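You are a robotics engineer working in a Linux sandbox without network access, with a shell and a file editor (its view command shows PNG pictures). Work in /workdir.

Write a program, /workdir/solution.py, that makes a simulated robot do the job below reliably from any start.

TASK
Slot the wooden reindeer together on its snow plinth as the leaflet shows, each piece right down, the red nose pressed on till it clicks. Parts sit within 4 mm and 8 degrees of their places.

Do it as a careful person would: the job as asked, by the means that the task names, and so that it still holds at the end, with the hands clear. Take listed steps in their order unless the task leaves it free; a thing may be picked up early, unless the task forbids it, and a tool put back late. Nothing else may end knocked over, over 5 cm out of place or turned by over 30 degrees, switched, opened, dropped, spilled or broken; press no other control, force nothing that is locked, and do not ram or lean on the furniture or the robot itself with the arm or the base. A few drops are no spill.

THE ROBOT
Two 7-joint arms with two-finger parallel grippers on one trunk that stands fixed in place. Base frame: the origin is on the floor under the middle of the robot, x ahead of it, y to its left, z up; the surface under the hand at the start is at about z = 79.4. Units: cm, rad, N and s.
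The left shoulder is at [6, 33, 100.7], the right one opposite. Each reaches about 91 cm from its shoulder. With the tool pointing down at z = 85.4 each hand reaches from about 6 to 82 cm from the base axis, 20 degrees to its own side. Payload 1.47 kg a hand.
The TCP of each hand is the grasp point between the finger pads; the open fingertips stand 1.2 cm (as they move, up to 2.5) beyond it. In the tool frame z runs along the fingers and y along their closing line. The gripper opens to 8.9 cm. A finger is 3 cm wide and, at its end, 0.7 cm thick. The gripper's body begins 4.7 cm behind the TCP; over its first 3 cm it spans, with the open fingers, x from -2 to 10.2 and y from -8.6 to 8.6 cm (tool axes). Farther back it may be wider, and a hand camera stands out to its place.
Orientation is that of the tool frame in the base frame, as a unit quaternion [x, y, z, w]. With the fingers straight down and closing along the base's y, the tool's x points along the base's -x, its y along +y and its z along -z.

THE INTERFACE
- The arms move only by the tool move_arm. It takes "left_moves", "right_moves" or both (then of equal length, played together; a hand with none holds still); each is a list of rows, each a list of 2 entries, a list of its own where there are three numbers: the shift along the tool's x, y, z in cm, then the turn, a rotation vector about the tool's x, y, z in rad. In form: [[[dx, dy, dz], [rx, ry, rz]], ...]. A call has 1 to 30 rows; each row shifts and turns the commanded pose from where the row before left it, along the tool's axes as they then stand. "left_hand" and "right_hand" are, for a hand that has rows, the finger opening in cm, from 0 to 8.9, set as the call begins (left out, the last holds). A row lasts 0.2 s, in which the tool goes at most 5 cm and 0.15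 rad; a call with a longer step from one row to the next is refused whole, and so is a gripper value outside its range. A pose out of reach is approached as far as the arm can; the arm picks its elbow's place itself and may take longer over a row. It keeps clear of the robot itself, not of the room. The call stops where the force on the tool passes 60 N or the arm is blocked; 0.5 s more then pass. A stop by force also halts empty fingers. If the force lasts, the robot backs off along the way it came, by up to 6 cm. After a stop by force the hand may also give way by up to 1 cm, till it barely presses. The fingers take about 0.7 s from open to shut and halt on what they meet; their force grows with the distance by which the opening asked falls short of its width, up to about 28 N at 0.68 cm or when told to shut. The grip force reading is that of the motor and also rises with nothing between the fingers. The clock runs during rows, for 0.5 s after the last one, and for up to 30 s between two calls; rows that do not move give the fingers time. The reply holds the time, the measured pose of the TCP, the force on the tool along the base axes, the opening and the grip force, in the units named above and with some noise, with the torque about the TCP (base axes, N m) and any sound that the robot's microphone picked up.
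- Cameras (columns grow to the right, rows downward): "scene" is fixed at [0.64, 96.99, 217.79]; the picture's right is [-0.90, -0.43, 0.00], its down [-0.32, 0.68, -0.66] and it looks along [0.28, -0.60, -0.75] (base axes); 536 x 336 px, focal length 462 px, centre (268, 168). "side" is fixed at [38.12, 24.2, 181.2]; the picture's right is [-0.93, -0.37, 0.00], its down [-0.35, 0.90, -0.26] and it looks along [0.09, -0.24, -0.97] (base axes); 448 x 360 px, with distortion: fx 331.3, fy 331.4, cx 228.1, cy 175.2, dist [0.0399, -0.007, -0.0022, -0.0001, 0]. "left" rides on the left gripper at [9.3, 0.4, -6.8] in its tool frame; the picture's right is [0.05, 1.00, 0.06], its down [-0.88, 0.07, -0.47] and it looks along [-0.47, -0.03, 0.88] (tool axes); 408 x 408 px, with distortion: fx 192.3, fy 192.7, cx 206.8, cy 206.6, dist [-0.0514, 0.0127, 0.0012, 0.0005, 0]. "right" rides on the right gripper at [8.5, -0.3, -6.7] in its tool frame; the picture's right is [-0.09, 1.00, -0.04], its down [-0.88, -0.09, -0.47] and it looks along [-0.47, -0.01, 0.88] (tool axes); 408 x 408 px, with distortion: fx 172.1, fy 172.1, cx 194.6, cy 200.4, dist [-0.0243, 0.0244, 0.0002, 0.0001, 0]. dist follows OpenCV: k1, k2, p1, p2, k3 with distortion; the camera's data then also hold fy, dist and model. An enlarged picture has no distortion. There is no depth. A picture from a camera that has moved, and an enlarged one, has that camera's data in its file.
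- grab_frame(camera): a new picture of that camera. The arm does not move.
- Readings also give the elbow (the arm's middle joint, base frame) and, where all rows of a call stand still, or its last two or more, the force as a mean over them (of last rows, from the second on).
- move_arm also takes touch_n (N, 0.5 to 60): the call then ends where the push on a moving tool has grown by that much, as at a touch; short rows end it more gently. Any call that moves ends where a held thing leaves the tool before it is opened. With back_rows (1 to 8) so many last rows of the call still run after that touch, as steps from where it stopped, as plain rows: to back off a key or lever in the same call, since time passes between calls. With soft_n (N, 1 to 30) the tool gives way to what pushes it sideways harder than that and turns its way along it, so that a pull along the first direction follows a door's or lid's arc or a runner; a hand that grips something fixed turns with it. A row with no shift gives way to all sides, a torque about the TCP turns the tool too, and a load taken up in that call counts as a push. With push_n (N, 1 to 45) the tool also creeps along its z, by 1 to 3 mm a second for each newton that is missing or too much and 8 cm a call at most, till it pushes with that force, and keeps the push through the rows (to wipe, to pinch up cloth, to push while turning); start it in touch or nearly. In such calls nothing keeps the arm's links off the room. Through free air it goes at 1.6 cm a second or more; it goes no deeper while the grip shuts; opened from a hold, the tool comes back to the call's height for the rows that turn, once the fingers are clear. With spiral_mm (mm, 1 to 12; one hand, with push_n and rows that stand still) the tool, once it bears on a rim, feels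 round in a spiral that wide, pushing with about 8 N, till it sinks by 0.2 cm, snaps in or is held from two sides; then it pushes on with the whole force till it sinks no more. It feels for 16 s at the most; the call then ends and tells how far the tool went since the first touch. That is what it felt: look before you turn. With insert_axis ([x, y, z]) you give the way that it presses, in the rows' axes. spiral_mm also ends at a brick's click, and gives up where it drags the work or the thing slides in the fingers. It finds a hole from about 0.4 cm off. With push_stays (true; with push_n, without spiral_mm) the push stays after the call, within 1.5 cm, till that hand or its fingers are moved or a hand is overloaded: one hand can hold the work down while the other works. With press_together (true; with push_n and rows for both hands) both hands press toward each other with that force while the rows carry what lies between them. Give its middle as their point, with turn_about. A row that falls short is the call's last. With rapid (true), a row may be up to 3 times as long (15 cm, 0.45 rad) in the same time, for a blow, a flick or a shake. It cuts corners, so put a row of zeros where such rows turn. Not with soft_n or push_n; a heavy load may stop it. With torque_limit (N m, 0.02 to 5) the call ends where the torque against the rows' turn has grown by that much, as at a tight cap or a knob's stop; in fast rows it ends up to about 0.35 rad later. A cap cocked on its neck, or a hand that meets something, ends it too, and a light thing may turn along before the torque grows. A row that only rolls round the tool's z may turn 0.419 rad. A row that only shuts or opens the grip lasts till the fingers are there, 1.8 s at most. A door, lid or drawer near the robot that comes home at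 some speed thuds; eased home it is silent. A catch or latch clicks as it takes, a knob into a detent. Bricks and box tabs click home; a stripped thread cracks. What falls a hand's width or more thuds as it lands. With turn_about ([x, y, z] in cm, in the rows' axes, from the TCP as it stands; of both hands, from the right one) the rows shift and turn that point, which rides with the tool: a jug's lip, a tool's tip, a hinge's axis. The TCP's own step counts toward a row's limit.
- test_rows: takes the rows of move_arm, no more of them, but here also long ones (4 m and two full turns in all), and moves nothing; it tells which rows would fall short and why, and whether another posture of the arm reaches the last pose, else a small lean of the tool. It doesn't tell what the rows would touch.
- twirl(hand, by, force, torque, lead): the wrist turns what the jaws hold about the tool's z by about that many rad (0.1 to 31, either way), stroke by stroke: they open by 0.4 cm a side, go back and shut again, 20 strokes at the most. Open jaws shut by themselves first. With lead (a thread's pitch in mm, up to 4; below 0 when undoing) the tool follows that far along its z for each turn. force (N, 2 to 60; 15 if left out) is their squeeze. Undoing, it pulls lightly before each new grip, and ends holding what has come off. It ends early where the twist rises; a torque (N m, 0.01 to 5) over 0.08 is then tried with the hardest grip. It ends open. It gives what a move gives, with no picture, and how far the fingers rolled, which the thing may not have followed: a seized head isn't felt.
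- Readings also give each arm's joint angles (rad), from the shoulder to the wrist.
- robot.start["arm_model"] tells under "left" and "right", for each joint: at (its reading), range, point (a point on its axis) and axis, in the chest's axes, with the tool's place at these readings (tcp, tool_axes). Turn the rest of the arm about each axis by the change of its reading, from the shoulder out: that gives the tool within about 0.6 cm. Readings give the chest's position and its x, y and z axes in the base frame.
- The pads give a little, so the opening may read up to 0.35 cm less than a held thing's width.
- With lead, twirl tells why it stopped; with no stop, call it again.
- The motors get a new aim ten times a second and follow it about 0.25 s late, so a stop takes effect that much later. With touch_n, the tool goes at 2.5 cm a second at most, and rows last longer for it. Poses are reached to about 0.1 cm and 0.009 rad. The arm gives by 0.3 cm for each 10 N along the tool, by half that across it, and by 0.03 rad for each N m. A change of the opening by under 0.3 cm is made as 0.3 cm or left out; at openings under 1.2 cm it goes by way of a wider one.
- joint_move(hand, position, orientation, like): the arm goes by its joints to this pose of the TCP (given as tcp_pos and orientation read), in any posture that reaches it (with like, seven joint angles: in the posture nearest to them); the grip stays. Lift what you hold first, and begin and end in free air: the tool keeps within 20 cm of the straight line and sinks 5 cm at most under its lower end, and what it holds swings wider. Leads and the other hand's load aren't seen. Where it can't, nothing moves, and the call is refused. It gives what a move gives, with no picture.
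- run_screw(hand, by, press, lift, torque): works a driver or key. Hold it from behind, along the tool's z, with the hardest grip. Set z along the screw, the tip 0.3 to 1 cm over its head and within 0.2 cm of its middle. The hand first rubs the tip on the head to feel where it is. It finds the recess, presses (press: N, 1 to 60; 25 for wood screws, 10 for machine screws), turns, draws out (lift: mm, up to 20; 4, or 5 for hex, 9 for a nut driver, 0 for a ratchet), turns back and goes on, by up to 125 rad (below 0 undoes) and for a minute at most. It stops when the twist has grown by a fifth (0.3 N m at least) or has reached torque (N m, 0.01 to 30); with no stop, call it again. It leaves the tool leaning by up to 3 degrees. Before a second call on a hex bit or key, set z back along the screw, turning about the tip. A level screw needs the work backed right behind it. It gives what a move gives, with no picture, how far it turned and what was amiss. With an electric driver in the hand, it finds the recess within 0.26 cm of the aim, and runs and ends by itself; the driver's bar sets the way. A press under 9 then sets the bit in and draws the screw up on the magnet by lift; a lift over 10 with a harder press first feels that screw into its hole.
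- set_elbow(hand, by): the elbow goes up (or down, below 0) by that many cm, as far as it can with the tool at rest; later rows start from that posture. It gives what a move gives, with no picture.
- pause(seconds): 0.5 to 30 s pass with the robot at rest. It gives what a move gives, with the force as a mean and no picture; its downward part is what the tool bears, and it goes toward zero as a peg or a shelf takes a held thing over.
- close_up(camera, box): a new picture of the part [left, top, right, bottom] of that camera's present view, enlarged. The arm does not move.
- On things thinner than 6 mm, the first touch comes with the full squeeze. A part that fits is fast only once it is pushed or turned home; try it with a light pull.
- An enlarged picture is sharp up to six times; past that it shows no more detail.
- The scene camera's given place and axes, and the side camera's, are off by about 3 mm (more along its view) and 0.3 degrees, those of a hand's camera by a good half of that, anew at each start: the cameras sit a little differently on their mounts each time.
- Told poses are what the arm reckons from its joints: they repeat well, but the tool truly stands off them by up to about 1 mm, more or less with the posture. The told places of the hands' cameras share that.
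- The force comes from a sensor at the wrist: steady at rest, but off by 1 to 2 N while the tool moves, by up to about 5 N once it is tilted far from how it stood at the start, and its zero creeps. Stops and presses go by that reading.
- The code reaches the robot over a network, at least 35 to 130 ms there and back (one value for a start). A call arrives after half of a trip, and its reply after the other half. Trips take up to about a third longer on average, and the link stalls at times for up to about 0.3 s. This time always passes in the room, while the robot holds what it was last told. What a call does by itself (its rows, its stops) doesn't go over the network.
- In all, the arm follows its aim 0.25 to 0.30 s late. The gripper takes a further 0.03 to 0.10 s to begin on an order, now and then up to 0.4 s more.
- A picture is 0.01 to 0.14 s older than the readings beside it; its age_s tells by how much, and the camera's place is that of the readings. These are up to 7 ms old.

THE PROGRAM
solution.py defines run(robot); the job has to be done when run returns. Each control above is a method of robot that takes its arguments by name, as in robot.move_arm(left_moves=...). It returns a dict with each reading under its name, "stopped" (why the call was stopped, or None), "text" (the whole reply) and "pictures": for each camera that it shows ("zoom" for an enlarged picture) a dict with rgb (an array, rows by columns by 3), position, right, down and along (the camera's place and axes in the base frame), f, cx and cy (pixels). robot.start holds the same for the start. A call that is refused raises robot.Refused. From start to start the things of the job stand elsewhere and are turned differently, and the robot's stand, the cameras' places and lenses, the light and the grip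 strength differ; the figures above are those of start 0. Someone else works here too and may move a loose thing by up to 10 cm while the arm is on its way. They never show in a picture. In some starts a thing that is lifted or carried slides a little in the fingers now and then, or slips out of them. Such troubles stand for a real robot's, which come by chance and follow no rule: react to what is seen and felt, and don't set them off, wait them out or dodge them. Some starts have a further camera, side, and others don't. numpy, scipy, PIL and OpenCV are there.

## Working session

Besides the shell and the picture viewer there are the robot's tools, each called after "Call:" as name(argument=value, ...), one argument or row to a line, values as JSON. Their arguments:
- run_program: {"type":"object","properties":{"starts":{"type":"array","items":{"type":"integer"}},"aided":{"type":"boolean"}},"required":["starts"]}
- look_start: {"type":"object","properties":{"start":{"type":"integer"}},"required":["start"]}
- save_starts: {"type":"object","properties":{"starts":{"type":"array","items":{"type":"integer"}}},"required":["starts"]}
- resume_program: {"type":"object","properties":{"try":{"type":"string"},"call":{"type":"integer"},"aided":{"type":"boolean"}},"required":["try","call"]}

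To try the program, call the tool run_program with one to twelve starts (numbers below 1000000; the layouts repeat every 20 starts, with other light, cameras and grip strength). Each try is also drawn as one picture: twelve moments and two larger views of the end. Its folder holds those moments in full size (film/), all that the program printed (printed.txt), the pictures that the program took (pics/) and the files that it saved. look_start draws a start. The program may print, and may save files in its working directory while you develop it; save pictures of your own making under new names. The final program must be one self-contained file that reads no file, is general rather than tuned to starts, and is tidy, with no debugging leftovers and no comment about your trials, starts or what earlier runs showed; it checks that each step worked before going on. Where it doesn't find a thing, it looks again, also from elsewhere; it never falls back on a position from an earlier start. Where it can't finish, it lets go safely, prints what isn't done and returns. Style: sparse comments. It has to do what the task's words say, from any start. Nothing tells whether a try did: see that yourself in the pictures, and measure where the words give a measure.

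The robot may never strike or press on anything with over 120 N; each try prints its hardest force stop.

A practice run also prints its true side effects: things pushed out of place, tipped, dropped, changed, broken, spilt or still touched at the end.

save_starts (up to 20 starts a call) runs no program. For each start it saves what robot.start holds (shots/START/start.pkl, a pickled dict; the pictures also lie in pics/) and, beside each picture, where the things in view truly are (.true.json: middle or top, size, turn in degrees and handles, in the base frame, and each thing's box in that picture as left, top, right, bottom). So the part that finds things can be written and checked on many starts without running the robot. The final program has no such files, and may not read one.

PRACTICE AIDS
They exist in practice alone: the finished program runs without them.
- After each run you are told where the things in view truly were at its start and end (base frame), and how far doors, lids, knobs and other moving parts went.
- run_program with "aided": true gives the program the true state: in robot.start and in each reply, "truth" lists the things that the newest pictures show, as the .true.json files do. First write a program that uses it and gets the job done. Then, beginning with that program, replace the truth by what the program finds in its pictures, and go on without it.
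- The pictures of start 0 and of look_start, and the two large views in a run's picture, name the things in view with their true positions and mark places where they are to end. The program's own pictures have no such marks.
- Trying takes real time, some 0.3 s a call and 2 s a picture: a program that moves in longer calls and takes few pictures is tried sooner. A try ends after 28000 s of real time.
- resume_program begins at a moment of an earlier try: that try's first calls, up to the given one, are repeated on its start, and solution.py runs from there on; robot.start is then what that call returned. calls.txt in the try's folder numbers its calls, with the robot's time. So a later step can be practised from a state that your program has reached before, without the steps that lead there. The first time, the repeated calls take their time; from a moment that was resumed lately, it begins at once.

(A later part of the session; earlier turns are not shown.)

View /workdir/v/a.png

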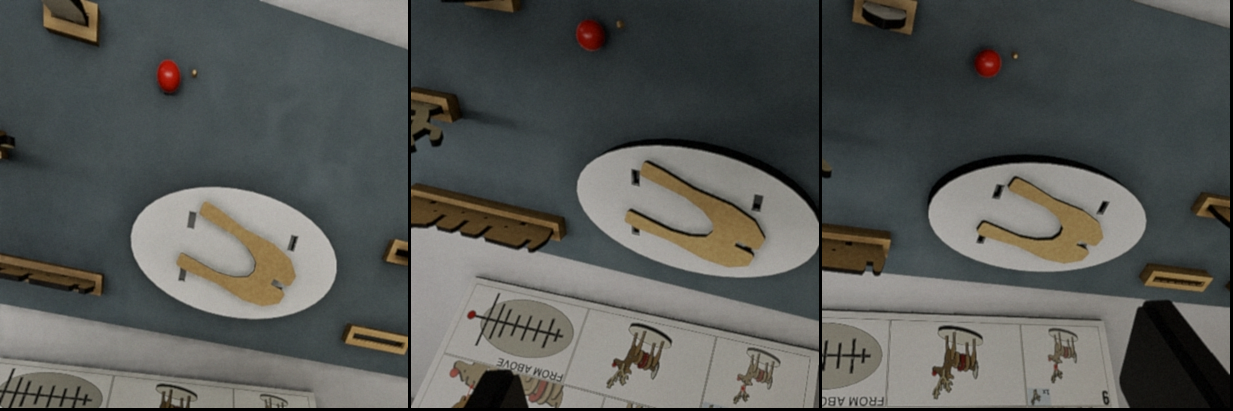

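```bash
cd /workdir && ls && cat mk.sh && wc -l src/* && cat src/n_scout.py
```

```text
__pycache__
base.py
dev.py
e1.py
e2.py
e3.py
e4.py
e5.py
e6.py
ed.py
ev.sh
ex.py
f10.py
f9.py
final_v1.py
final_v2.py
final_v3.py
j1.py
j2.py
j3.py
j4.py
j5.py
j6.py
j7.py
j8.py
lib.py
mk.sh
mm.py
mont.py
n.sh
noses.pkl
pics
pl.py
raw.py
rect.py
runs
sh.py
sheet.py
shots
solution.py
src
src_bak3
src_bak4
src_bak5
src_bak6
src_bak7
src_bak8
start0
t0.py
t1.py
t10.py
t11.py
t12.py
t13.py
t14.py
t15.py
t16.py
t17.py
t18.py
t2.py
t3.py
t4.py
t5.py
t6.py
t7.py
t8.py
t9.py
tab.py
tk.py
util.py
v
x1.py
x2.py
x209.py
x_drop.py
x_roll2.py
x_snag.py
#!/bin/bash
# ./mk.sh final -> tidy file; ./mk.sh [extra files] -> with debug lines
cd /workdir
if [ "$1" = final ]; then cat src/a_head.py src/c_pic.py src/b_arm.py $(ls src/[d-z]_*.py) | grep -v '#D$' | python3 -c "import sys;print(sys.stdin.read().rstrip())" > solution.py
else cat src/a_head.py src/c_pic.py src/b_arm.py $(ls src/[d-z]_*.py) dev.py "$@" > solution.py; fi
python3 -m py_compile solution.py
   100 src/a_head.py
   192 src/b_arm.py
    44 src/c_pic.py
    33 src/d_shapes.py
   257 src/e_model.py
    45 src/f_plinth.py
   177 src/g_fit.py
   190 src/h_search.py
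   111 src/k_grasp.py
   287 src/m_bench.py
   201 src/n_scout.py
   374 src/o_hand.py
   340 src/p_build.py
  2351 total
# ---------------------------------------------------------------- finding everything

class Scout(Bench):
    def find_plinth(self):
        found = [oval for data in self.robot.start['pictures'].values() for oval in ovals(Picture(data))]
        high = max(arm.T[2, 3] for arm in self.arms)
        for x, y in ((38, 22), (46, 16), (32, 16), (52, 30)):
            for arm in sorted(self.arms, key=lambda a: a.out * a.T[1, 3]):
                T = pose([x, arm.out * y, high], pointing(-UP, heading(np.pi)))
                q = arm.chain.posture(T)[0]
                if q is not None:
                    arm.jump(T, q)
            if match_ovals(found) is None:
                for camera in self.robot.start['pictures']:
                    found += ovals(Picture(self.robot.grab_frame(camera=camera)['pictures'][camera]))
            if match_ovals(found) is not None:
                self.plinth.T, self.stretch[:] = match_ovals(found)
                self.board.T = self.plinth.T
                return
        raise Trouble('the plinth was not found')

    def photograph(self, arm, zone):
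        """Three pictures of a zone of the board."""
        grid = np.meshgrid(np.linspace(*zone[:2], 4), np.linspace(*zone[2:], 3), [0, 8])
        points = self.board.at(np.stack(grid, -1).reshape(-1, 3))
        u, v = np.clip(np.mean(zone[:2]), -26, 26), np.clip(np.mean(zone[2:]), -14, 4)
        return [self.look_from(arm, points, [u + arm.out * aside, v - back, high])
                for aside, back, high in ((0, 3, 38), (12, 19, 32), (-12, 19, 32))]

    def survey(self):
        """Finds the plinth and the parts, the kit's stretch, and how the hand cameras truly sit."""
        self.find_plinth()
        rim, close, wide = self.plinth.outline(), [], []
        for arm, zone in zip(self.arms, ZONES):
            close.append(self.look_from(arm, rim, [-2 * arm.out, -9, 26]))
            R = pointing(-UP, self.board.T[:3, 0] * arm.out)
            if self.travel(arm, pose(self.board.at([-3 * arm.out, -2, 27]) - R @ arm.mount[:3, 3], R), rest=2):
                close.append(arm.look(rim, 0.8))
            close.append(self.look_from(arm, rim, [-24 * arm.out, -19, 22]))
            wide.append(self.photograph(arm, zone))

        plinth, level = self.plinth, [1, 1, 1, 0, 0, 0.05]
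        plinth.T, self.stretch[:] = match_ovals([oval for p in close for oval in ovals(p)]) or (plinth.T, self.stretch)
        fit(close, [plinth], [plinth], [pose_knob([plinth], level), stretch_knob(self.stretch, [0.05, 0.03])],
            (0.8, 0.5, 0.3))
        cameras = [mount_knob(arm) for arm in self.arms] + [place_knob(picture) for picture in close]
        traces = fit(close, [plinth], [plinth], [pose_knob([plinth], level), stretch_knob(self.stretch, [0.05, 0.03])]
                     + cameras)
        if agreement(traces) < 0.6:
            raise Trouble('the plinth was not recognised')
        self.board.T = plinth.T
        self.holders = [Thing('holder', holder(length), self.stretch, pose(self.board.at([u, v, 0]), plinth.T[:3, :3]))
                        for u, v, length in HOLDERS]
        for pictures, zone in zip(wide, ZONES):
            self.identify(pictures, zone, STANDING)
        found = [part for part in self.parts if part.T is not None and part.kind != 'nose']
        for part in found:
            self.settle(part)
        knobs = [pose_knob([part], [0.3, 0.3, 0.01, 0.01, 0.003, 0.05]) for part in found]
        knobs += [pose_knob([plinth], [0.1, 0.1, 0, 0, 0, 0.01])]
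        knobs += [place_knob(picture) for picture in sum(wide, [])] + [stretch_knob(self.stretch, [0.01, 0.04])]
        traces = fit(close + sum(wide, []), found + [plinth], self.things(), knobs + cameras)
        note('survey', shot('survey', close + sum(wide, []), self.things()), self.stretch * 100, [(p.kind, round(float(agreement(traces, p)), 2)) for p in found], [a.correction[:3, 3] for a in self.arms])  #D

    def guesses(self, part, evidence, zone, extent):
        """Batches of poses to try, the likeliest kind of pose first, each with how far off they may be."""
        if part.kind == 'nose':
            places = red_balls(evidence, self.things([part]), NOSE_RADIUS * self.stretch[0])
            mouths = [place - UP * NOSE_FLAT * self.stretch[1] for place in places if place[2] < self.level + 4]
            yield [pose(mouth, self.board.T[:3, :3]) for mouth in mouths], [0.5, 0.5, 0.5, 0, 0, 0]
            return
        # the second scan also counts the pixels of the holders, behind which a small part can all but vanish
        scan, rescan = (Scan(part, evidence, self.things(but), self.board, np.add(zone, [-6, 6, -6, 6]))
                        for but in ([part], [part] + self.holders))
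        upright, anyhow = [0.5, 0.5, 0.1, 0.03, 0.01, 0.1], [0.7, 0.7, 0.7, 0.2, 0.2, 0.2]
        yield [thing.T for thing, (u, v, _) in zip(self.holders, HOLDERS)
               if zone[0] < u < zone[1] and zone[2] < v < zone[3] and part.kind != 'body'], upright
        if part.kind in self.last_seen:
            last = self.last_seen[part.kind]
            frame = pose(last.middle)
            yield [frame @ nudge @ inverse(frame) @ last.T for nudge in nudges(12, [0.8] * 3 + [0.3] * 3)], anyhow
        for poses in (scan.standing, rescan.standing):
            yield [T for score, T in poses() if score > 0.3], upright
        for poses in [scan.lying, rescan.lying] * (extent >= LYING) + [scan.leaning] * (extent >= LEANING):
            yield [T for score, T in poses() if score > 0.2], anyhow

    def merit(self, part, traces):
        """How well the pictures bear out a pose. Edges seen end-on, or those of another thing, prove nothing."""
        shown = sorted(agreement([trace]) for trace in traces)
        if len(shown) < 2 or shown[-2] < 0.5:
            return 0.0
        if part.kind != 'nose':
            faces = [t for t in traces if abs(unit(t.picture.T[:3, 3] - part.middle) @ part.T[:3, 1]) > 0.2]
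            sunk = sum(part.overlap(other) for other in [self.board, *self.things([part])] if other.kind != 'nose')
            if all(agreement([t]) < 0.6 for t in faces) or sunk > 0.3:
                return 0.0
        return agreement(traces, least=len(part.plate.points))

    def locate(self, part, evidence, zone, extent):
        best, pictures = (0.7, None), [e.picture for e in evidence]
        for poses, spread in self.guesses(part, evidence, zone, extent):
            for part.T in poses:
                traces = fit(pictures, [part], self.things(), [pose_knob([part], spread, pose(part.middle))],
                             (spread[0], 0.45, 0.3, 0.15, 0.08))
                match = (self.merit(part, traces), part.T)
                if match[0] > 0.88:
                    best = match
                    break
                # a middling match has to hold up in an enlarged picture
                if match[0] > best[0] + 0.01 and self.confirm(part, [pictures[-1].arm.look(part.outline(), 1.0)]):
                    best = match
            if best[0] > 0.78:
                break
        part.T = best[1]
        if part.T is not None: note('found' if not extent else 'FOUND', part.kind, best[0], apply(inverse(self.board.T), part.middle), 'y', self.board.T[:3, :3].T @ part.T[:3, 1], 'z', self.board.T[:3, :3].T @ part.T[:3, 2], off(part))  #D
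        return part.T is not None

    def identify(self, pictures, zone, extent):
        """Looks in the pictures for each part whose place is not known."""
        evidence, absent = [Evidence(picture, self.board) for picture in pictures], set()
        for part in self.parts:
            if part.T is None and part.kind not in absent and not self.locate(part, evidence, zone, extent):
                absent.add(part.kind)

    def nearer(self, point):
        return self.left if point[1] > 0 else self.right

    def search(self, kind):
        """Looks for a loose part of this kind, first where it was last seen, then all over the board and round it."""
        zones, places = [MIDDLE_ZONE, *ZONES], []
        if kind in self.last_seen:
            u, v = apply(inverse(self.board.T), self.last_seen[kind].middle)[:2] / self.stretch[0]
            places.append(((u - 12, u + 12, v - 12, min(v + 12, 14)), LEANING))
            zones.sort(key=lambda zone: abs(zone[0] + zone[1] - 2 * u))
        places += [(zone, LYING) for zone in zones + OUTER_ZONES]
        places += [(np.add(zone, [4, 4, 3, 3]), LEANING) for zone in zones]
        missing = [part for part in self.parts if part.kind == kind and part.T is None]
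        for zone, extent in places:
            pictures = self.photograph(self.nearer(self.board.at([np.mean(zone[:2]), np.mean(zone[2:]), 0])), zone)
            for part in self.loose:
                if part.T is not None and not self.confirm(part, pictures):
                    self.lose(part)
            self.identify(pictures, zone, extent)
            note('search', kind, np.array(zone), shot('search', pictures, self.loose), usage())  #D
            self.disturbed = False
            if all(part.T is not None for part in missing):
                return
        if all(part.T is None for part in self.loose if part.kind == kind):
            raise Gone('the %s was not found' % kind)

    def refind_plinth(self, pictures):
        """Looks for the plinth, with all that stands on it, round where it was."""
        whole, before = [self.plinth, *self.built], self.plinth.T
        u, v = apply(inverse(self.board.T), before[:3, 3])[:2] / self.stretch[0]
        scan = Scan(self.plinth, [Evidence(picture, self.board) for picture in pictures], self.things(whole),
                    self.board, (u - 13, u + 13, v - 13, v + 13))
        best = (0.6, before)
        for T in [before] + [T for _, T in scan.standing()]:
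            self.set_plinth(T if T[:3, 0] @ before[:3, 0] > 0 else T @ pose(R=rot(UP * np.pi)))
            merit = agreement(fit(pictures, [self.plinth], self.things(), [pose_knob(whole, [1, 1, 0, 0, 0, 0.1])],
                                  (1.0, 0.6, 0.3, 0.15)))
            best = max(best, (merit, self.plinth.T), key=lambda v: v[0])
        self.set_plinth(best[1])
        note('refind', best[0], six(before, best[1]), shot('refind', pictures, [self.plinth]))  #D

    def check_plinth(self, arm):
        before = self.plinth.T
        there = self.confirm(self.plinth, [arm.look()])
        self.plinth.T = before
        if not there:
            self.refind_plinth([hand.look() for hand in self.arms])

    def set_plinth(self, T):
        self.plinth.T = T
        for part, place in self.built.items():
            part.T = T @ place

    def settle(self, part):
        """Takes a part that is nearly upright or flat on the ground to be just so."""
        middle, points = part.middle, part.outline()
        if np.ptp(self.floor(points)) > 0 and part.kind != 'nose':
            return
        for axis in (part.T[:3, 2], part.T[:3, 1], -part.T[:3, 1]):
            if axis[2] > np.cos(0.05):
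                part.T = pose(middle, rot(np.cross(axis, UP))) @ pose(-middle) @ part.T
        low = part.outline()[:, 2].min() - self.floor(middle)
        if abs(low) < 0.3:
            part.T = shifted(part.T, -low * UP)

    def confirm(self, part, pictures):
        """Refines a loose part's pose. False where the pictures show that it is no longer there."""
        before, frame = part.T, pose(part.middle)
        spread = [0.2, 0.2, 0.08] + ([0, 0, 0] if part.kind == 'nose' else [0.01, 0.01, 0.03])
        traces = fit(pictures, [part], self.things(), [pose_knob([part], spread, frame)])
        note('confirm', part.kind, shot('confirm', pictures, [part]), agreement(traces), [t.count for t in traces], six(before, part.T))  #D
        if agreement(traces) > 0.5:
            return True
        part.T = before
        return sum(trace.count for trace in traces) < 20
```

```bash
cd /workdir && cat src/m_bench.py
```

```text
# ---------------------------------------------------------------- getting about

class Bench:
    """What is known of the workplace, and how the hands get about in it."""

    def __init__(self, robot):
        NOW['b'] = self  #D
        self.robot = robot
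        self.left, self.right = self.arms = Arm(robot, 'left'), Arm(robot, 'right')
        self.left.other, self.right.other = self.right, self.left
        self.stretch = np.ones(2)
        plates = make_plates()
        self.board = Thing('board', plates['board'], self.stretch)
        self.plinth = Thing('plinth', plates['plinth'], self.stretch)
        self.parts = [Thing(kind, plates[kind], self.stretch) for kind in SEARCH_ORDER]
        self.holders, self.last_seen, self.tried, self.disturbed = [], {}, set(), False
        self.built = {}  # part: its pose on the plinth, in the order of the steps
        self.held = {}  # arm: part and grasp
        self.caught = {}  # the same for a nose that has slipped, and may ride behind the pads until they open

    @property
    def level(self):
        return self.board.T[2, 3]

    @property
    def carried(self):
        return [part for part, _ in self.held.values()]

    @property
    def loose(self):
        return [part for part in self.parts if part not in [*self.built, *self.carried]]

    def things(self, but=()):
        return [t for t in [self.plinth] + self.holders + self.parts if t.T is not None and t not in but]

    def leaflet(self):
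        """Points on the leaflet at its nearest: it leans back from behind the board and any part that lies there."""
        seen = np.vstack([self.plinth.outline()] + [part.outline() for part in self.parts if part.T is not None])
        x, y, z = (apply(inverse(self.board.T), seen) / self.board.scale).T[..., None]
        u, high = np.meshgrid(np.arange(-38, 39, 1.5), np.arange(0, 30, 1.5))
        foot = (y + 0.5 - 0.6 * z - 0.3 * np.abs(u[0] - x)).max(0, initial=12.5)
        return self.board.at(np.dstack([u, foot + 0.5 * high, high]).reshape(-1, 3))

    def floor(self, points):
        """The height of the table, the board or the plinth under the points."""
        u, v, _ = (apply(inverse(self.board.T), points) / self.stretch[0]).T
        off_board = (u < BOARD[0]) | (u > BOARD[1]) | (v < BOARD[2]) | (v > BOARD[3])
        u, v, _ = (apply(inverse(self.plinth.T), points) / self.stretch[0] / self.plinth.plate.high).T
        return self.level + self.stretch[1] * (PLINTH_HIGH * (np.hypot(u, v) < 1) - BOARD_THICK * off_board)

    def obstacles(self, but=()):
        """Points on all that a hand could meet. What a part may lie on is given a little low, to be come near."""
        low = np.vstack([self.board.cloud(), self.plinth.cloud()] + [thing.cloud() for thing in self.holders])
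        parts = [part.cloud() for part in self.parts if part.T is not None and part not in but]
        peg = self.board.at(PEG + np.array(list(product((-0.25, 0.25), (-0.25, 0.25), (0, -0.5)))))
        return np.vstack([self.leaflet(), low - 0.17 * UP, peg] + parts)

    def above_floor(self, T, opening):
        points = apply(T, hand_points(opening))
        return (points[:, 2] - self.floor(points)).min()

    def cells(self, points):
        return tuple(np.clip(np.round(apply(inverse(self.board.T), points)[:, :2]).astype(int) + 80, 0, 159).T)

    def skyline(self):
        """Heights to stay above, cm by cm. Loose parts get a wide berth, since someone may move them."""
        total = np.full((160, 160), self.level + 12 * any(part.T is None for part in self.parts), np.float32)
        for things, berth in (([], 1), (self.things(self.carried), 3), (self.things([*self.carried, *self.built]), 9)):
            points = np.vstack([thing.cloud() for thing in things]) if things else self.leaflet()
            heights = np.zeros_like(total)
            np.maximum.at(heights, self.cells(points), points[:, 2])
            disc = cv2.getStructuringElement(cv2.MORPH_ELLIPSE, (2 * berth + 1,) * 2)
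            total = np.maximum(total, cv2.dilate(heights, disc))
        return total

    def bulk(self, arm):
        """Points on the hand and its load, in the tool's axes."""
        if arm in self.held:
            return np.vstack([hand_points(arm.width), apply(inverse(arm.T), self.held[arm][0].outline())])
        return np.vstack([hand_points(0.0), hand_points(OPEN)])

    def cruise(self, arm, start, goal, skyline):
        """The height of the TCP at which the hand and its load clear everything between two poses."""
        distance, angle = apart(start, goal)
        points, height = self.bulk(arm), 0.0
        for share in np.linspace(0, 1, 1 + int(np.ceil(distance / 2 + angle / 0.15))):
            T = between(start, goal, share)
            places = apply(T, points)
            height = max(height, (skyline[self.cells(places)] - places[:, 2]).max() + T[2, 3])
        return height + (4.0 if arm in self.held else 2.0)  # a load may come to hang lower

    def go(self, arm, *goals, step=4.0, **options):
        """A straight move that keeps track of the load, and is gentler with one."""
        reply = arm.move(*goals, step=min(step, 2.5) if arm in self.held else step, **options)
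        self.follow()
        return reply

    def follow(self):
        for arm, (part, grasp) in list(self.held.items()):
            part.T = arm.T @ inverse(grasp.hand)
            if 0.3 < arm.width < grasp.width - 0.6:
                arm.grip(0.0)
            if arm.width <= 0.3 < grasp.width:
                del self.held[arm]
                if part.kind == 'nose':
                    self.caught[arm] = (copy(part), grasp._replace(width=0.0))
                raise self.lost(part, 'slipped out of the fingers')

    def lose(self, part):
        if part.T is not None:
            self.last_seen[part.kind], part.T, self.disturbed = copy(part), None, True

    def lost(self, part, why):
        note('LOST', part.kind, why, apply(inverse(self.board.T), part.middle))  #D
        self.lose(part)
        return Lost('the %s %s' % (part.kind, why))

    def gap(self, arm, q, others):
        """The least distance between this arm and the other one in any of its given postures."""
        if q is None:
            return -np.inf
        a, radii = arm.chain.spheres(q)
        return min(((cdist(a, b) - radii[:, None] - radii).min() for b, _ in map(arm.other.chain.spheres, others)),
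                   default=np.inf)

    def effort(self, arm, T, lift, cant=CANT):
        """How awkward a pose and the lift from it are; infinite where the forearm would not keep off things."""
        q, cost = arm.chain.posture(arm.chain.eased(T, cant))
        if q is None:
            return np.inf
        middles = arm.chain.spheres(q)[0][:8]
        if middles[:, 2].min() < self.level + 9 or cdist(middles, self.obstacles(self.carried)[::5]).min() < 7.5:
            return np.inf
        return (cost + arm.chain.posture(arm.chain.eased(shifted(T, UP * lift), cant))[1]) / 2

    def park(self, arm, route=(), berth=3.0):
        """Takes a hand aside, as far as is needed to give the other arm's route this berth."""
        spots = [pose([x, y * arm.out, self.level + 27], pointing(-UP, heading(np.pi + turn * arm.out)))
                 for x, y, turn in ((36, 36, 0.7), (34, 54, 0.9), (22, 68, 1.3))]
        gaps = [min(berth, self.gap(arm, arm.chain.posture(T)[0], route)) for T in spots]
        return self.travel(arm, spots[np.argmax(gaps)])

    def drawn_in(self, arm, T):
        """T, or the nearest pose that is in reach."""
        inward = unit((arm.chain.shoulder - T[:3, 3]) * [1, 1, 0])
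        poses = [arm.chain.eased(shifted(T, inward * back), 0.25, 68.5) for back in range(0, 20, 3)]
        return next((T for T in poses if arm.chain.posture(T)[0] is not None), T)

    def glide(self, arm, goal, **options):
        goals = [arm.halfway(arm.T, goal), goal]
        if arm.reaches(*goals):
            self.go(arm, *goals, **options)
        return arm.is_at(goal)

    def jump(self, arm, goal, skyline):
        """Goes by the joints, unless the hand would sweep through something on that way."""
        q = arm.chain.posture(goal)[0]
        if q is None:
            return False
        lowest = min(arm.T[2, 3], goal[2, 3]) - SAG
        sweep = [raised(arm.chain.forward(angles)[0], lowest) for angles in np.linspace(arm.q, q, 16)]
        if any(T[2, 3] < self.cruise(arm, T, T, skyline) - 1.5 for T in sweep):
            note('sweep', arm.side, min(T[2, 3] - self.cruise(arm, T, T, skyline) for T in sweep), arm.q, q)  #D
            return False
        there = arm.jump(goal, q)
        self.follow()
        return there

    def swing(self, arm, goal, skyline, **options):
        """Crosses by the joints, above all that stands on the board, since the hand strays and sags on the way."""
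        top = max(self.level + 12, *(thing.outline()[:, 2].max() for thing in self.things(self.carried)))
        hang = max(-(self.bulk(arm) @ T[2, :3]).min() for T in (arm.T, goal))
        for height in top + hang + SAG + np.array([1.5, 7.0]):
            up, down = ([self.drawn_in(arm, raised(T, z)) for z in np.linspace(T[2, 3], height, 3)[1:]]
                        for T in (arm.T, goal))
            if apart(arm.T, up[1])[0] > 0.3:
                self.go(arm, *up)
            if self.jump(arm, down[1], skyline):
                self.go(arm, down[0], goal, **options)
                break
        return arm.is_at(goal)

    def make_way(self, arm, route, berth):
        """Sends the other hand aside, unless it is at work."""
        if not arm.other.busy:
            was_busy, arm.busy = arm.busy, True
            self.park(arm.other, route, berth)
            arm.busy = was_busy

    def travel(self, arm, goal, opening=None, rest=0):
        """Up, across and down to goal. Tells whether the hand got there."""
        skyline, middle = self.skyline(), arm.halfway(arm.T, goal)
        height = max(self.cruise(arm, arm.T, middle, skyline), self.cruise(arm, middle, goal, skyline))
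        start, end = (self.drawn_in(arm, raised(T, height)) if T[2, 3] < height else T for T in (arm.T, goal))
        q, final = (arm.chain.posture(T)[0] for T in (end, goal))
        if q is None or final is None:
            note('travel: no posture', arm.side, goal[:3, 3], goal[:3, 2], height)  #D
            return False
        route = [arm.q, *arm.chain.postures(start, end, 4), final]
        gaps = [self.gap(arm, angles, [arm.other.q]) for angles in route]
        if min(gaps) < min(1.0, gaps[0] - 1) or gaps[-1] < 0:
            note('crowded', arm.side)  #D
            self.make_way(arm, route, 3.0)
        arm.watching = False
        if apart(start, arm.T)[0] > 0.3:
            self.go(arm, self.over(arm, arm.T, height), start)
        options = dict(opening=opening, rest=rest if end is goal else 0)
        bent_back = arm.q[5] < -0.3 and q[5] > 0.3
        straight = arm in self.held or np.abs(q - arm.q).max() < 2.2 and not bent_back
        if not (straight and self.glide(arm, end, **options) or self.swing(arm, end, skyline, **options)):
            self.make_way(arm, route, 10.0)
            if not (self.glide(arm, end, **options) or self.swing(arm, end, skyline, **options)):
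                note('travel failed', arm.side, arm.q, q)  #D
                return False
        for _ in range(2):
            # near full stretch the elbow has to be just right
            if final[3] < 1.1 and np.abs(q - arm.q).max() > 0.25:
                note('elbow', arm.side, arm.q, q)  #D
                if not arm.is_at(end):
                    self.go(arm, self.over(arm, arm.T, height), end)
                if not self.jump(arm, end, skyline):
                    self.swing(arm, end, skyline)
            if apart(arm.T, goal)[0] > 0.3:
                if self.go(arm, self.over(arm, goal, height), goal, step=3.0, rest=rest)['stopped']:
                    break
            if apart(arm.T, goal)[0] > 0.4: note('travel short', arm.side, *apart(arm.T, goal), arm.q, final)  #D
            if arm.is_at(goal):
                return True
        return False

    @staticmethod
    def over(arm, T, height):
        """The pose through which a hand leaves or comes to T on its way at this height."""
        rise = np.clip(height - T[2, 3], 0, 7)
        return arm.chain.eased(shifted(T, UP * rise), 0.017 * rise, 69.5)

    def reach(self, arm, goal, opening=None):
        if not self.travel(arm, goal, opening, rest=2):
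            arm.failures += 1
            raise Trouble('the %s hand did not get to where it was needed' % arm.side)

    def vantage(self, arm, points, eye, skyline, others=()):
        """A tool pose that has the camera at eye and the points in view, or None."""
        sight, best = unit(points.mean(0) - eye), (np.inf, None)
        limit = 0.94 * min(arm.lens['rgb'].shape[:2]) / 2 / arm.lens['f']
        for turn in (0.0, 0.5, -0.4, 1.0, -0.8, 1.5):
            upright = pointing(-UP, heading(np.pi + arm.out * turn))
            axis = upright @ unit([-0.35, 0, 1])
            swing = unit(np.cross(axis, sight)) * np.arccos(np.clip(axis @ sight, -1, 1))
            for share in (0.0, 0.35, 0.7, 1.0):
                R = rot(swing * share) @ upright
                T = pose(eye - R @ arm.mount[:3, 3], R)
                seen = apply(inverse(T @ arm.mount), points)
                lost = (np.abs(seen[:, :2]).max(1) > limit * seen[:, 2]) | hand_hides(T, OPEN, eye, points)
                cost = 6 * lost.mean() + 0.15 * abs(turn) + 0.1 * share
                if lost.mean() > 0.25 or cost + 0.1 > best[0] or T[2, 3] < self.cruise(arm, T, T, skyline):
                    continue
                q, effort = arm.chain.posture(T)
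                if cost + effort < best[0] and self.gap(arm, q, others) > 3:
                    best = (cost + effort, T)
        return best[1]

    def view_from(self, arm, points, eyes, others=()):
        """Brings the camera to the first of the eyes that it can take."""
        skyline = self.skyline()
        for eye in eyes:
            T = self.vantage(arm, points, eye, skyline, others)
            if T is not None and self.travel(arm, T, OPEN, rest=2):
                note('view', arm.side, [e is eye for e in eyes].index(True), apply(inverse(self.board.T), eye), T[:3, 2], arm.q)  #D
                return True
        note('NO VIEW', arm.side)  #D
        return False

    def look_from(self, arm, points, eye):
        """A picture from a place in the board's axes, or from as near to it as is comfortable."""
        eye, easy = self.board.at(eye), arm.chain.shoulder * [0, 0.6, 0] + [34, 0, self.level + 36]
        self.view_from(arm, points, [eye + share * (easy - eye) for share in (0.0, 0.2, 0.45, 0.7, 1.0)])
        return arm.look(points, 0.8)

    def watch(self, arm, points, others=(), sides=(0.8, 1.0, 0.6, 0.35)):
        """Sets this hand's camera low and aslant to the reindeer, to see the points."""
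        ways = [far * np.array([-arm.out * np.sin(side) * np.cos(high), -np.cos(side) * np.cos(high), np.sin(high)])
                for high in (0.35, 0.5, 0.65, 0.8) for side in sides for far in (27, 32)]
        eyes = [points.mean(0) + self.board.T[:3, :3] @ way for way in ways]
        arm.watching = self.view_from(arm, points, eyes, others)
```

```bash
cd /workdir && cat src/b_arm.py; cat t18.py; cat t4.py; cat x_drop.py
```

```text
# ---------------------------------------------------------------- arms

class Chain:
    """Kinematics of one arm, used to choose postures."""

    def __init__(self, start, side):
        model = start['arm_model'][side]
        self.chest = pose(start['chest position'], np.array(start['chest axes']).T)
        self.at, self.range = np.array(model['at']), np.array(model['range'])
        self.points, self.axes = np.array(model['point']), unit(model['axis'])
        axes = np.array(model['tool_axes'])
        self.tool = pose(model['tcp'], pointing(axes[2], axes[0]))
        self.out = 1 if side == 'left' else -1
        self.shoulder = apply(self.chest, self.points[0])

    def forward(self, q):
        T, points, axes = self.chest, [], []
        for point, axis, angle in zip(self.points, self.axes, q - self.at):
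            points.append(apply(T, point))
            axes.append(T[:3, :3] @ axis)
            R = rot(axis * angle)
            T = T @ pose(point - R @ point, R)
        return T @ self.tool, np.array(points), np.array(axes)

    def solve(self, goal, q, swing):
        """Joint angles near q that reach goal with the elbow swung outward by about `swing`."""
        for _ in range(40):
            T, points, axes = self.forward(q)
            error = np.r_[(goal[:3, 3] - T[:3, 3]) / 30, rotvec(goal @ inverse(T)),
                          0.3 * (-self.out * np.sin(swing) - axes[3, 2])]
            if np.abs(error).max() < 5e-4:
                return q
            J = np.zeros((7, 7))
            J[:3], J[3:6] = np.cross(axes, T[:3, 3] - points).T / 30, axes.T
            J[6, :3] = 0.3 * np.cross(axes[:3], axes[3])[:, 2]
            step = J.T @ np.linalg.solve(J @ J.T + 2e-4 * np.eye(7), error)
            q = q + step * min(1.0, 0.4 / np.abs(step).max())
        return None

    def posture(self, goal):
        """The most comfortable posture for goal and its cost, or (None, inf)."""
        wrist = goal[:3, 3] - 25 * goal[:3, 2] - self.shoulder
        inward = -self.out * np.arctan2(wrist[1], wrist[0])
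        best = (None, np.inf)
        if np.linalg.norm(wrist) > 72.5:
            return best
        for bend in ((-0.5, 1.4), (-1.9, 1.0), (1.2, 1.0))[:1 if goal[2, 2] < -0.85 else 3]:
            seed = np.array([inward - 0.9, 0.6, 1.0, 1.8, *bend, 0.0])
            seed[6] = -self.out * rotvec(inverse(self.forward(seed)[0]) @ goal)[2]
            for swing in (0.45, 0.8, 0.1):
                q = self.solve(goal, seed, swing)
                if q is None:
                    continue
                q[::2] = (q[::2] + np.pi) % (2 * np.pi) - np.pi
                margin = np.minimum(q - self.range[:, 0], self.range[:, 1] - q)
                margin[3] = min(2.9 - q[3], q[3] - 0.55)
                cost = 0.3 * abs(swing - 0.45) + 3 * (np.clip(0.5 - margin, 0, None) ** 2).sum() \
                    + max(0.0, 0.5 - abs(q[5]))
                if margin.min() > 0.1 and cost < best[1]:
                    best = (q, cost)
                if best[1] < 0.2:
                    return best
        return best

    def eased(self, T, most, reach=71.0):
        """T, with the fingers leaning outward by up to `most` where the arm would be at full stretch."""
        wrist = T[:3, 3] - 25 * T[:3, 2] - self.shoulder
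        lean = np.clip((np.linalg.norm(wrist) - reach) / 25, 0, most)
        return pose(T[:3, 3], rot(lean * unit(np.cross(T[:3, 2], wrist))) @ T[:3, :3])

    def postures(self, start, goal, count):
        found = (self.posture(between(start, goal, share))[0] for share in np.linspace(0, 1, count + 1)[1:])
        return [q for q in found if q is not None]

    def spheres(self, q):
        """The forearm and the hand as spheres: middles and radii."""
        T, points, _ = self.forward(q)
        wrist = T[:3, 3] - 23 * T[:3, 2]
        middles = np.vstack([np.linspace(points[3], points[4], 7), wrist,
                             apply(T, [[0, 0, -14], [0, 0, -6], [9.5, 0, -8], [0, 0, 0]])])
        return middles, np.r_[np.full(9, 5.5), 7.0, 3.5, 3.5]


class Arm:
    def __init__(self, robot, side):
        self.robot, self.side = robot, side
        self.chain = Chain(robot.start, side)
        self.out = self.chain.out
        self.other, self.busy, self.watching = None, False, False
        self.clicks = self.failures = 0
        self.read(robot.start)
        self.lens = robot.start['pictures'][side]
        self.mount = inverse(self.T) @ camera_pose(self.lens)
        self.correction = np.eye(4)

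    def read(self, reply):
        key = self.side + '_'
        self.T = pose(reply[key + 'tcp_pos'], Rotation.from_quat(reply[key + 'orientation']).as_matrix())
        self.force = np.array(reply[key + 'force'], float)
        self.width = reply[key + 'gripper_width']
        self.q = np.array(reply[key + 'joint angles'], float)

    def call(self, control, **arguments):
        try:
            reply = getattr(self.robot, control)(**arguments)
        except self.robot.Refused as refusal:
            note('refused', refusal)  #D
            raise Trouble('the %s arm refused a move' % self.side) from refusal
        self.read(reply)
        self.other.read(reply)
        self.clicks += bool(re.search('heard:.*(snap|click)', reply['text']))
        heard(self, control, arguments, reply)  #D
        return reply

    def rows_to(self, goals, step, turn):
        rows, T = [], self.T
        for goal in goals:
            way, twist = goal[:3, 3] - T[:3, 3], rotvec(inverse(T) @ goal)
            n = max(1, int(np.ceil(max(np.linalg.norm(way) / step, np.linalg.norm(twist) / turn))))
            for i in range(n):
                R = T[:3, :3] @ rot(twist * i / n)
                rows.append([(R.T @ way / n).tolist(), (twist / n).tolist()])
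            T = goal
        return rows

    def play(self, rows, opening=None, **options):
        if opening is not None:
            options[self.side + '_hand'] = float(opening)
        for i in range(0, len(rows), 30):
            reply = self.call('move_arm', **{self.side + '_moves': rows[i:i + 30]}, **options)
            if reply['stopped']:
                break
        return reply

    def move(self, *goals, step=4.0, turn=0.13, rest=0, **options):
        return self.play(self.rows_to(goals, step, turn) + [STILL] * rest, **options)

    def grip(self, opening):
        return self.play([STILL] * 2, opening)

    def push(self, home, force, **options):
        """Presses on with this force and stays over `home`, from which the load bends the arm away."""
        back = (0.8 * (home[:3, 3] - self.T[:3, 3]) + 0.01 * self.force) * [1, 1, 0]
        self.play([[(back @ self.T[:3, :3]).tolist(), STILL[1]]] + [STILL] * 3, push_n=force, **options)

    def halfway(self, start, goal):
        """The pose between two, turned the way round that the wrist can go."""
        middle, q = between(start, goal, 0.5), self.chain.posture(goal)[0]
        if q is not None and abs(q[6] - self.q[6]) > 1.5:
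            facing = self.chain.forward((q + self.q) / 2)[0][:3, 0]
            middle[:3, :3] = pointing(start[:3, 2] + goal[:3, 2], facing)
        return middle

    def reaches(self, *goals):
        reply = self.robot.test_rows(**{self.side + '_moves': self.rows_to(goals, 100, 3.2)})
        if 'short' in reply['text']: note('test', self.side, reply['text'][:330])  #D
        return 'short' not in reply['text']

    def jump(self, goal, q):
        """Goes to goal by the joints, in a posture like q. Tells whether it got there."""
        with suppress(Trouble):
            self.call('joint_move', hand=self.side, position=goal[:3, 3].tolist(), like=q.tolist(),
                      orientation=Rotation.from_matrix(goal[:3, :3]).as_quat().tolist())
        return self.is_at(goal)

    def is_at(self, goal):
        distance, angle = apart(self.T, goal)
        return distance < 0.9 and angle < 0.15

    @property
    def eye(self):
        return self.T @ self.mount @ self.correction

    def look(self, points=None, margin=0.0):
        """A picture from this hand's camera, enlarged to the given points."""
        if points is None:
            data = self.robot.grab_frame(camera=self.side)['pictures'][self.side]
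        else:
            seen = apply(inverse(self.eye), points)
            depth = np.maximum(seen[:, 2:], 1.0)
            pixels = seen[:, :2] / depth * self.lens['f'] + [self.lens['cx'], self.lens['cy']]
            size = np.array(self.lens['rgb'].shape[1::-1])
            low, high = np.clip(pixels.min(0), 0, size), np.clip(pixels.max(0), 0, size)
            half = (high - low).max() / 2 + margin * self.lens['f'] / depth.mean()
            half = np.clip(half, size.min() / 12, size.min() / 2 - 2)
            middle = np.clip((low + high) / 2, half, size - half)
            box = [int(round(v)) for v in (*(middle - half), *(middle + half))]
            data = self.robot.close_up(camera=self.side, box=box)['pictures']['zoom']
        return keep(Picture(data, self))  #D
        return Picture(data, self)


from t4 import *
import lib
b,pics=rebuild('058_start418',133)
part=next(p for p in b.parts if p.kind=='legs' and p.T is None)
ev=[Evidence(p,b.board) for p in pics];zone=[-6.79,17.21,-12,12]
tr=[t for t in b.truth if t['name']=='pair of legs'];print(tr)
for poses,spread in b.guesses(part,ev,zone,LYING):
    print('batch',len(poses))
    for part.T in poses:
        m0=part.middle
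        traces=fit(pics,[part],b.things(),[pose_knob([part],spread,pose(part.middle))],(spread[0],0.45,0.3,0.15,0.08))
        if agreement(traces)>0.4: print(m0,part.middle,part.T[2,:3],[round(agreement([t]),2) for t in traces],b.merit(part,traces),[round(part.overlap(o),2) for o in [b.board,b.plinth]])
save('v/a.png',[p.rgb for p in pics])
c=b.left.chain;print(c.range)
d,P=load('058_start418');print(d['calls'][28]['T'],b.level,c.shoulder)
from lib import *
import lib
def off(p): return ''
lib.off=off
class FakeRobot:
    def __init__(s,n): s.start=start(n)
def rebuild(run,k,n=None):
    n=int(run.split('start')[1])%20 if n is None else n
    d,P=load(run);F,pics,th,tg=scene(d,P,k)
    b=Builder(FakeRobot(n));b.stretch[:]=F['stretch']
    F0=d['fits'][0];lv=lambda T:pose(T[:3,3],pointing(UP,T[:3,0]));b.board.T=lv(F0['things'][0][1]);b.plinth.T=lv(th[0].T)
    b.holders=[Thing('holder',t.plate,b.stretch,t.T) for t in th if t.kind=='holder']
    for t in th[10:]:
        p=next(p for p in b.parts if p.kind==t.kind and p.T is None);p.T=t.T
    b.truth=F['truth']
    return b,pics
def prebuild(b,n):
    for step in STEPS[len(b.built):n]:
        part=next(p for p in b.loose if p.kind==step.kind);part.T=b.seat(step);b.built[part]=inverse(b.plinth.T)@part.T

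_play = Arm.play
DROP = dict(rng=None, n=0)
def play(self, rows, opening=None, **options):
    b = NOW['b']
    if DROP['rng'] is None: DROP['rng'] = np.random.default_rng(int(self.lens['rgb'].sum()))
    if self in b.held and len(b.held) == 1 and opening is None and not options and DROP['n'] < 4:
        for i, row in enumerate(rows):
            if np.linalg.norm(row[0]) > 0.6 and DROP['rng'].random() < 0.016:
                if i: _play(self, rows[:i])
                DROP['n'] += 1; note('DROP', b.held[self][0].kind)
                _play(self, rows[i:i + 2], min(self.width + 0.5, OPEN))
                return _play(self, [STILL] * 2, 0.0)
    return _play(self, rows, opening, **options)
Arm.play = play
```

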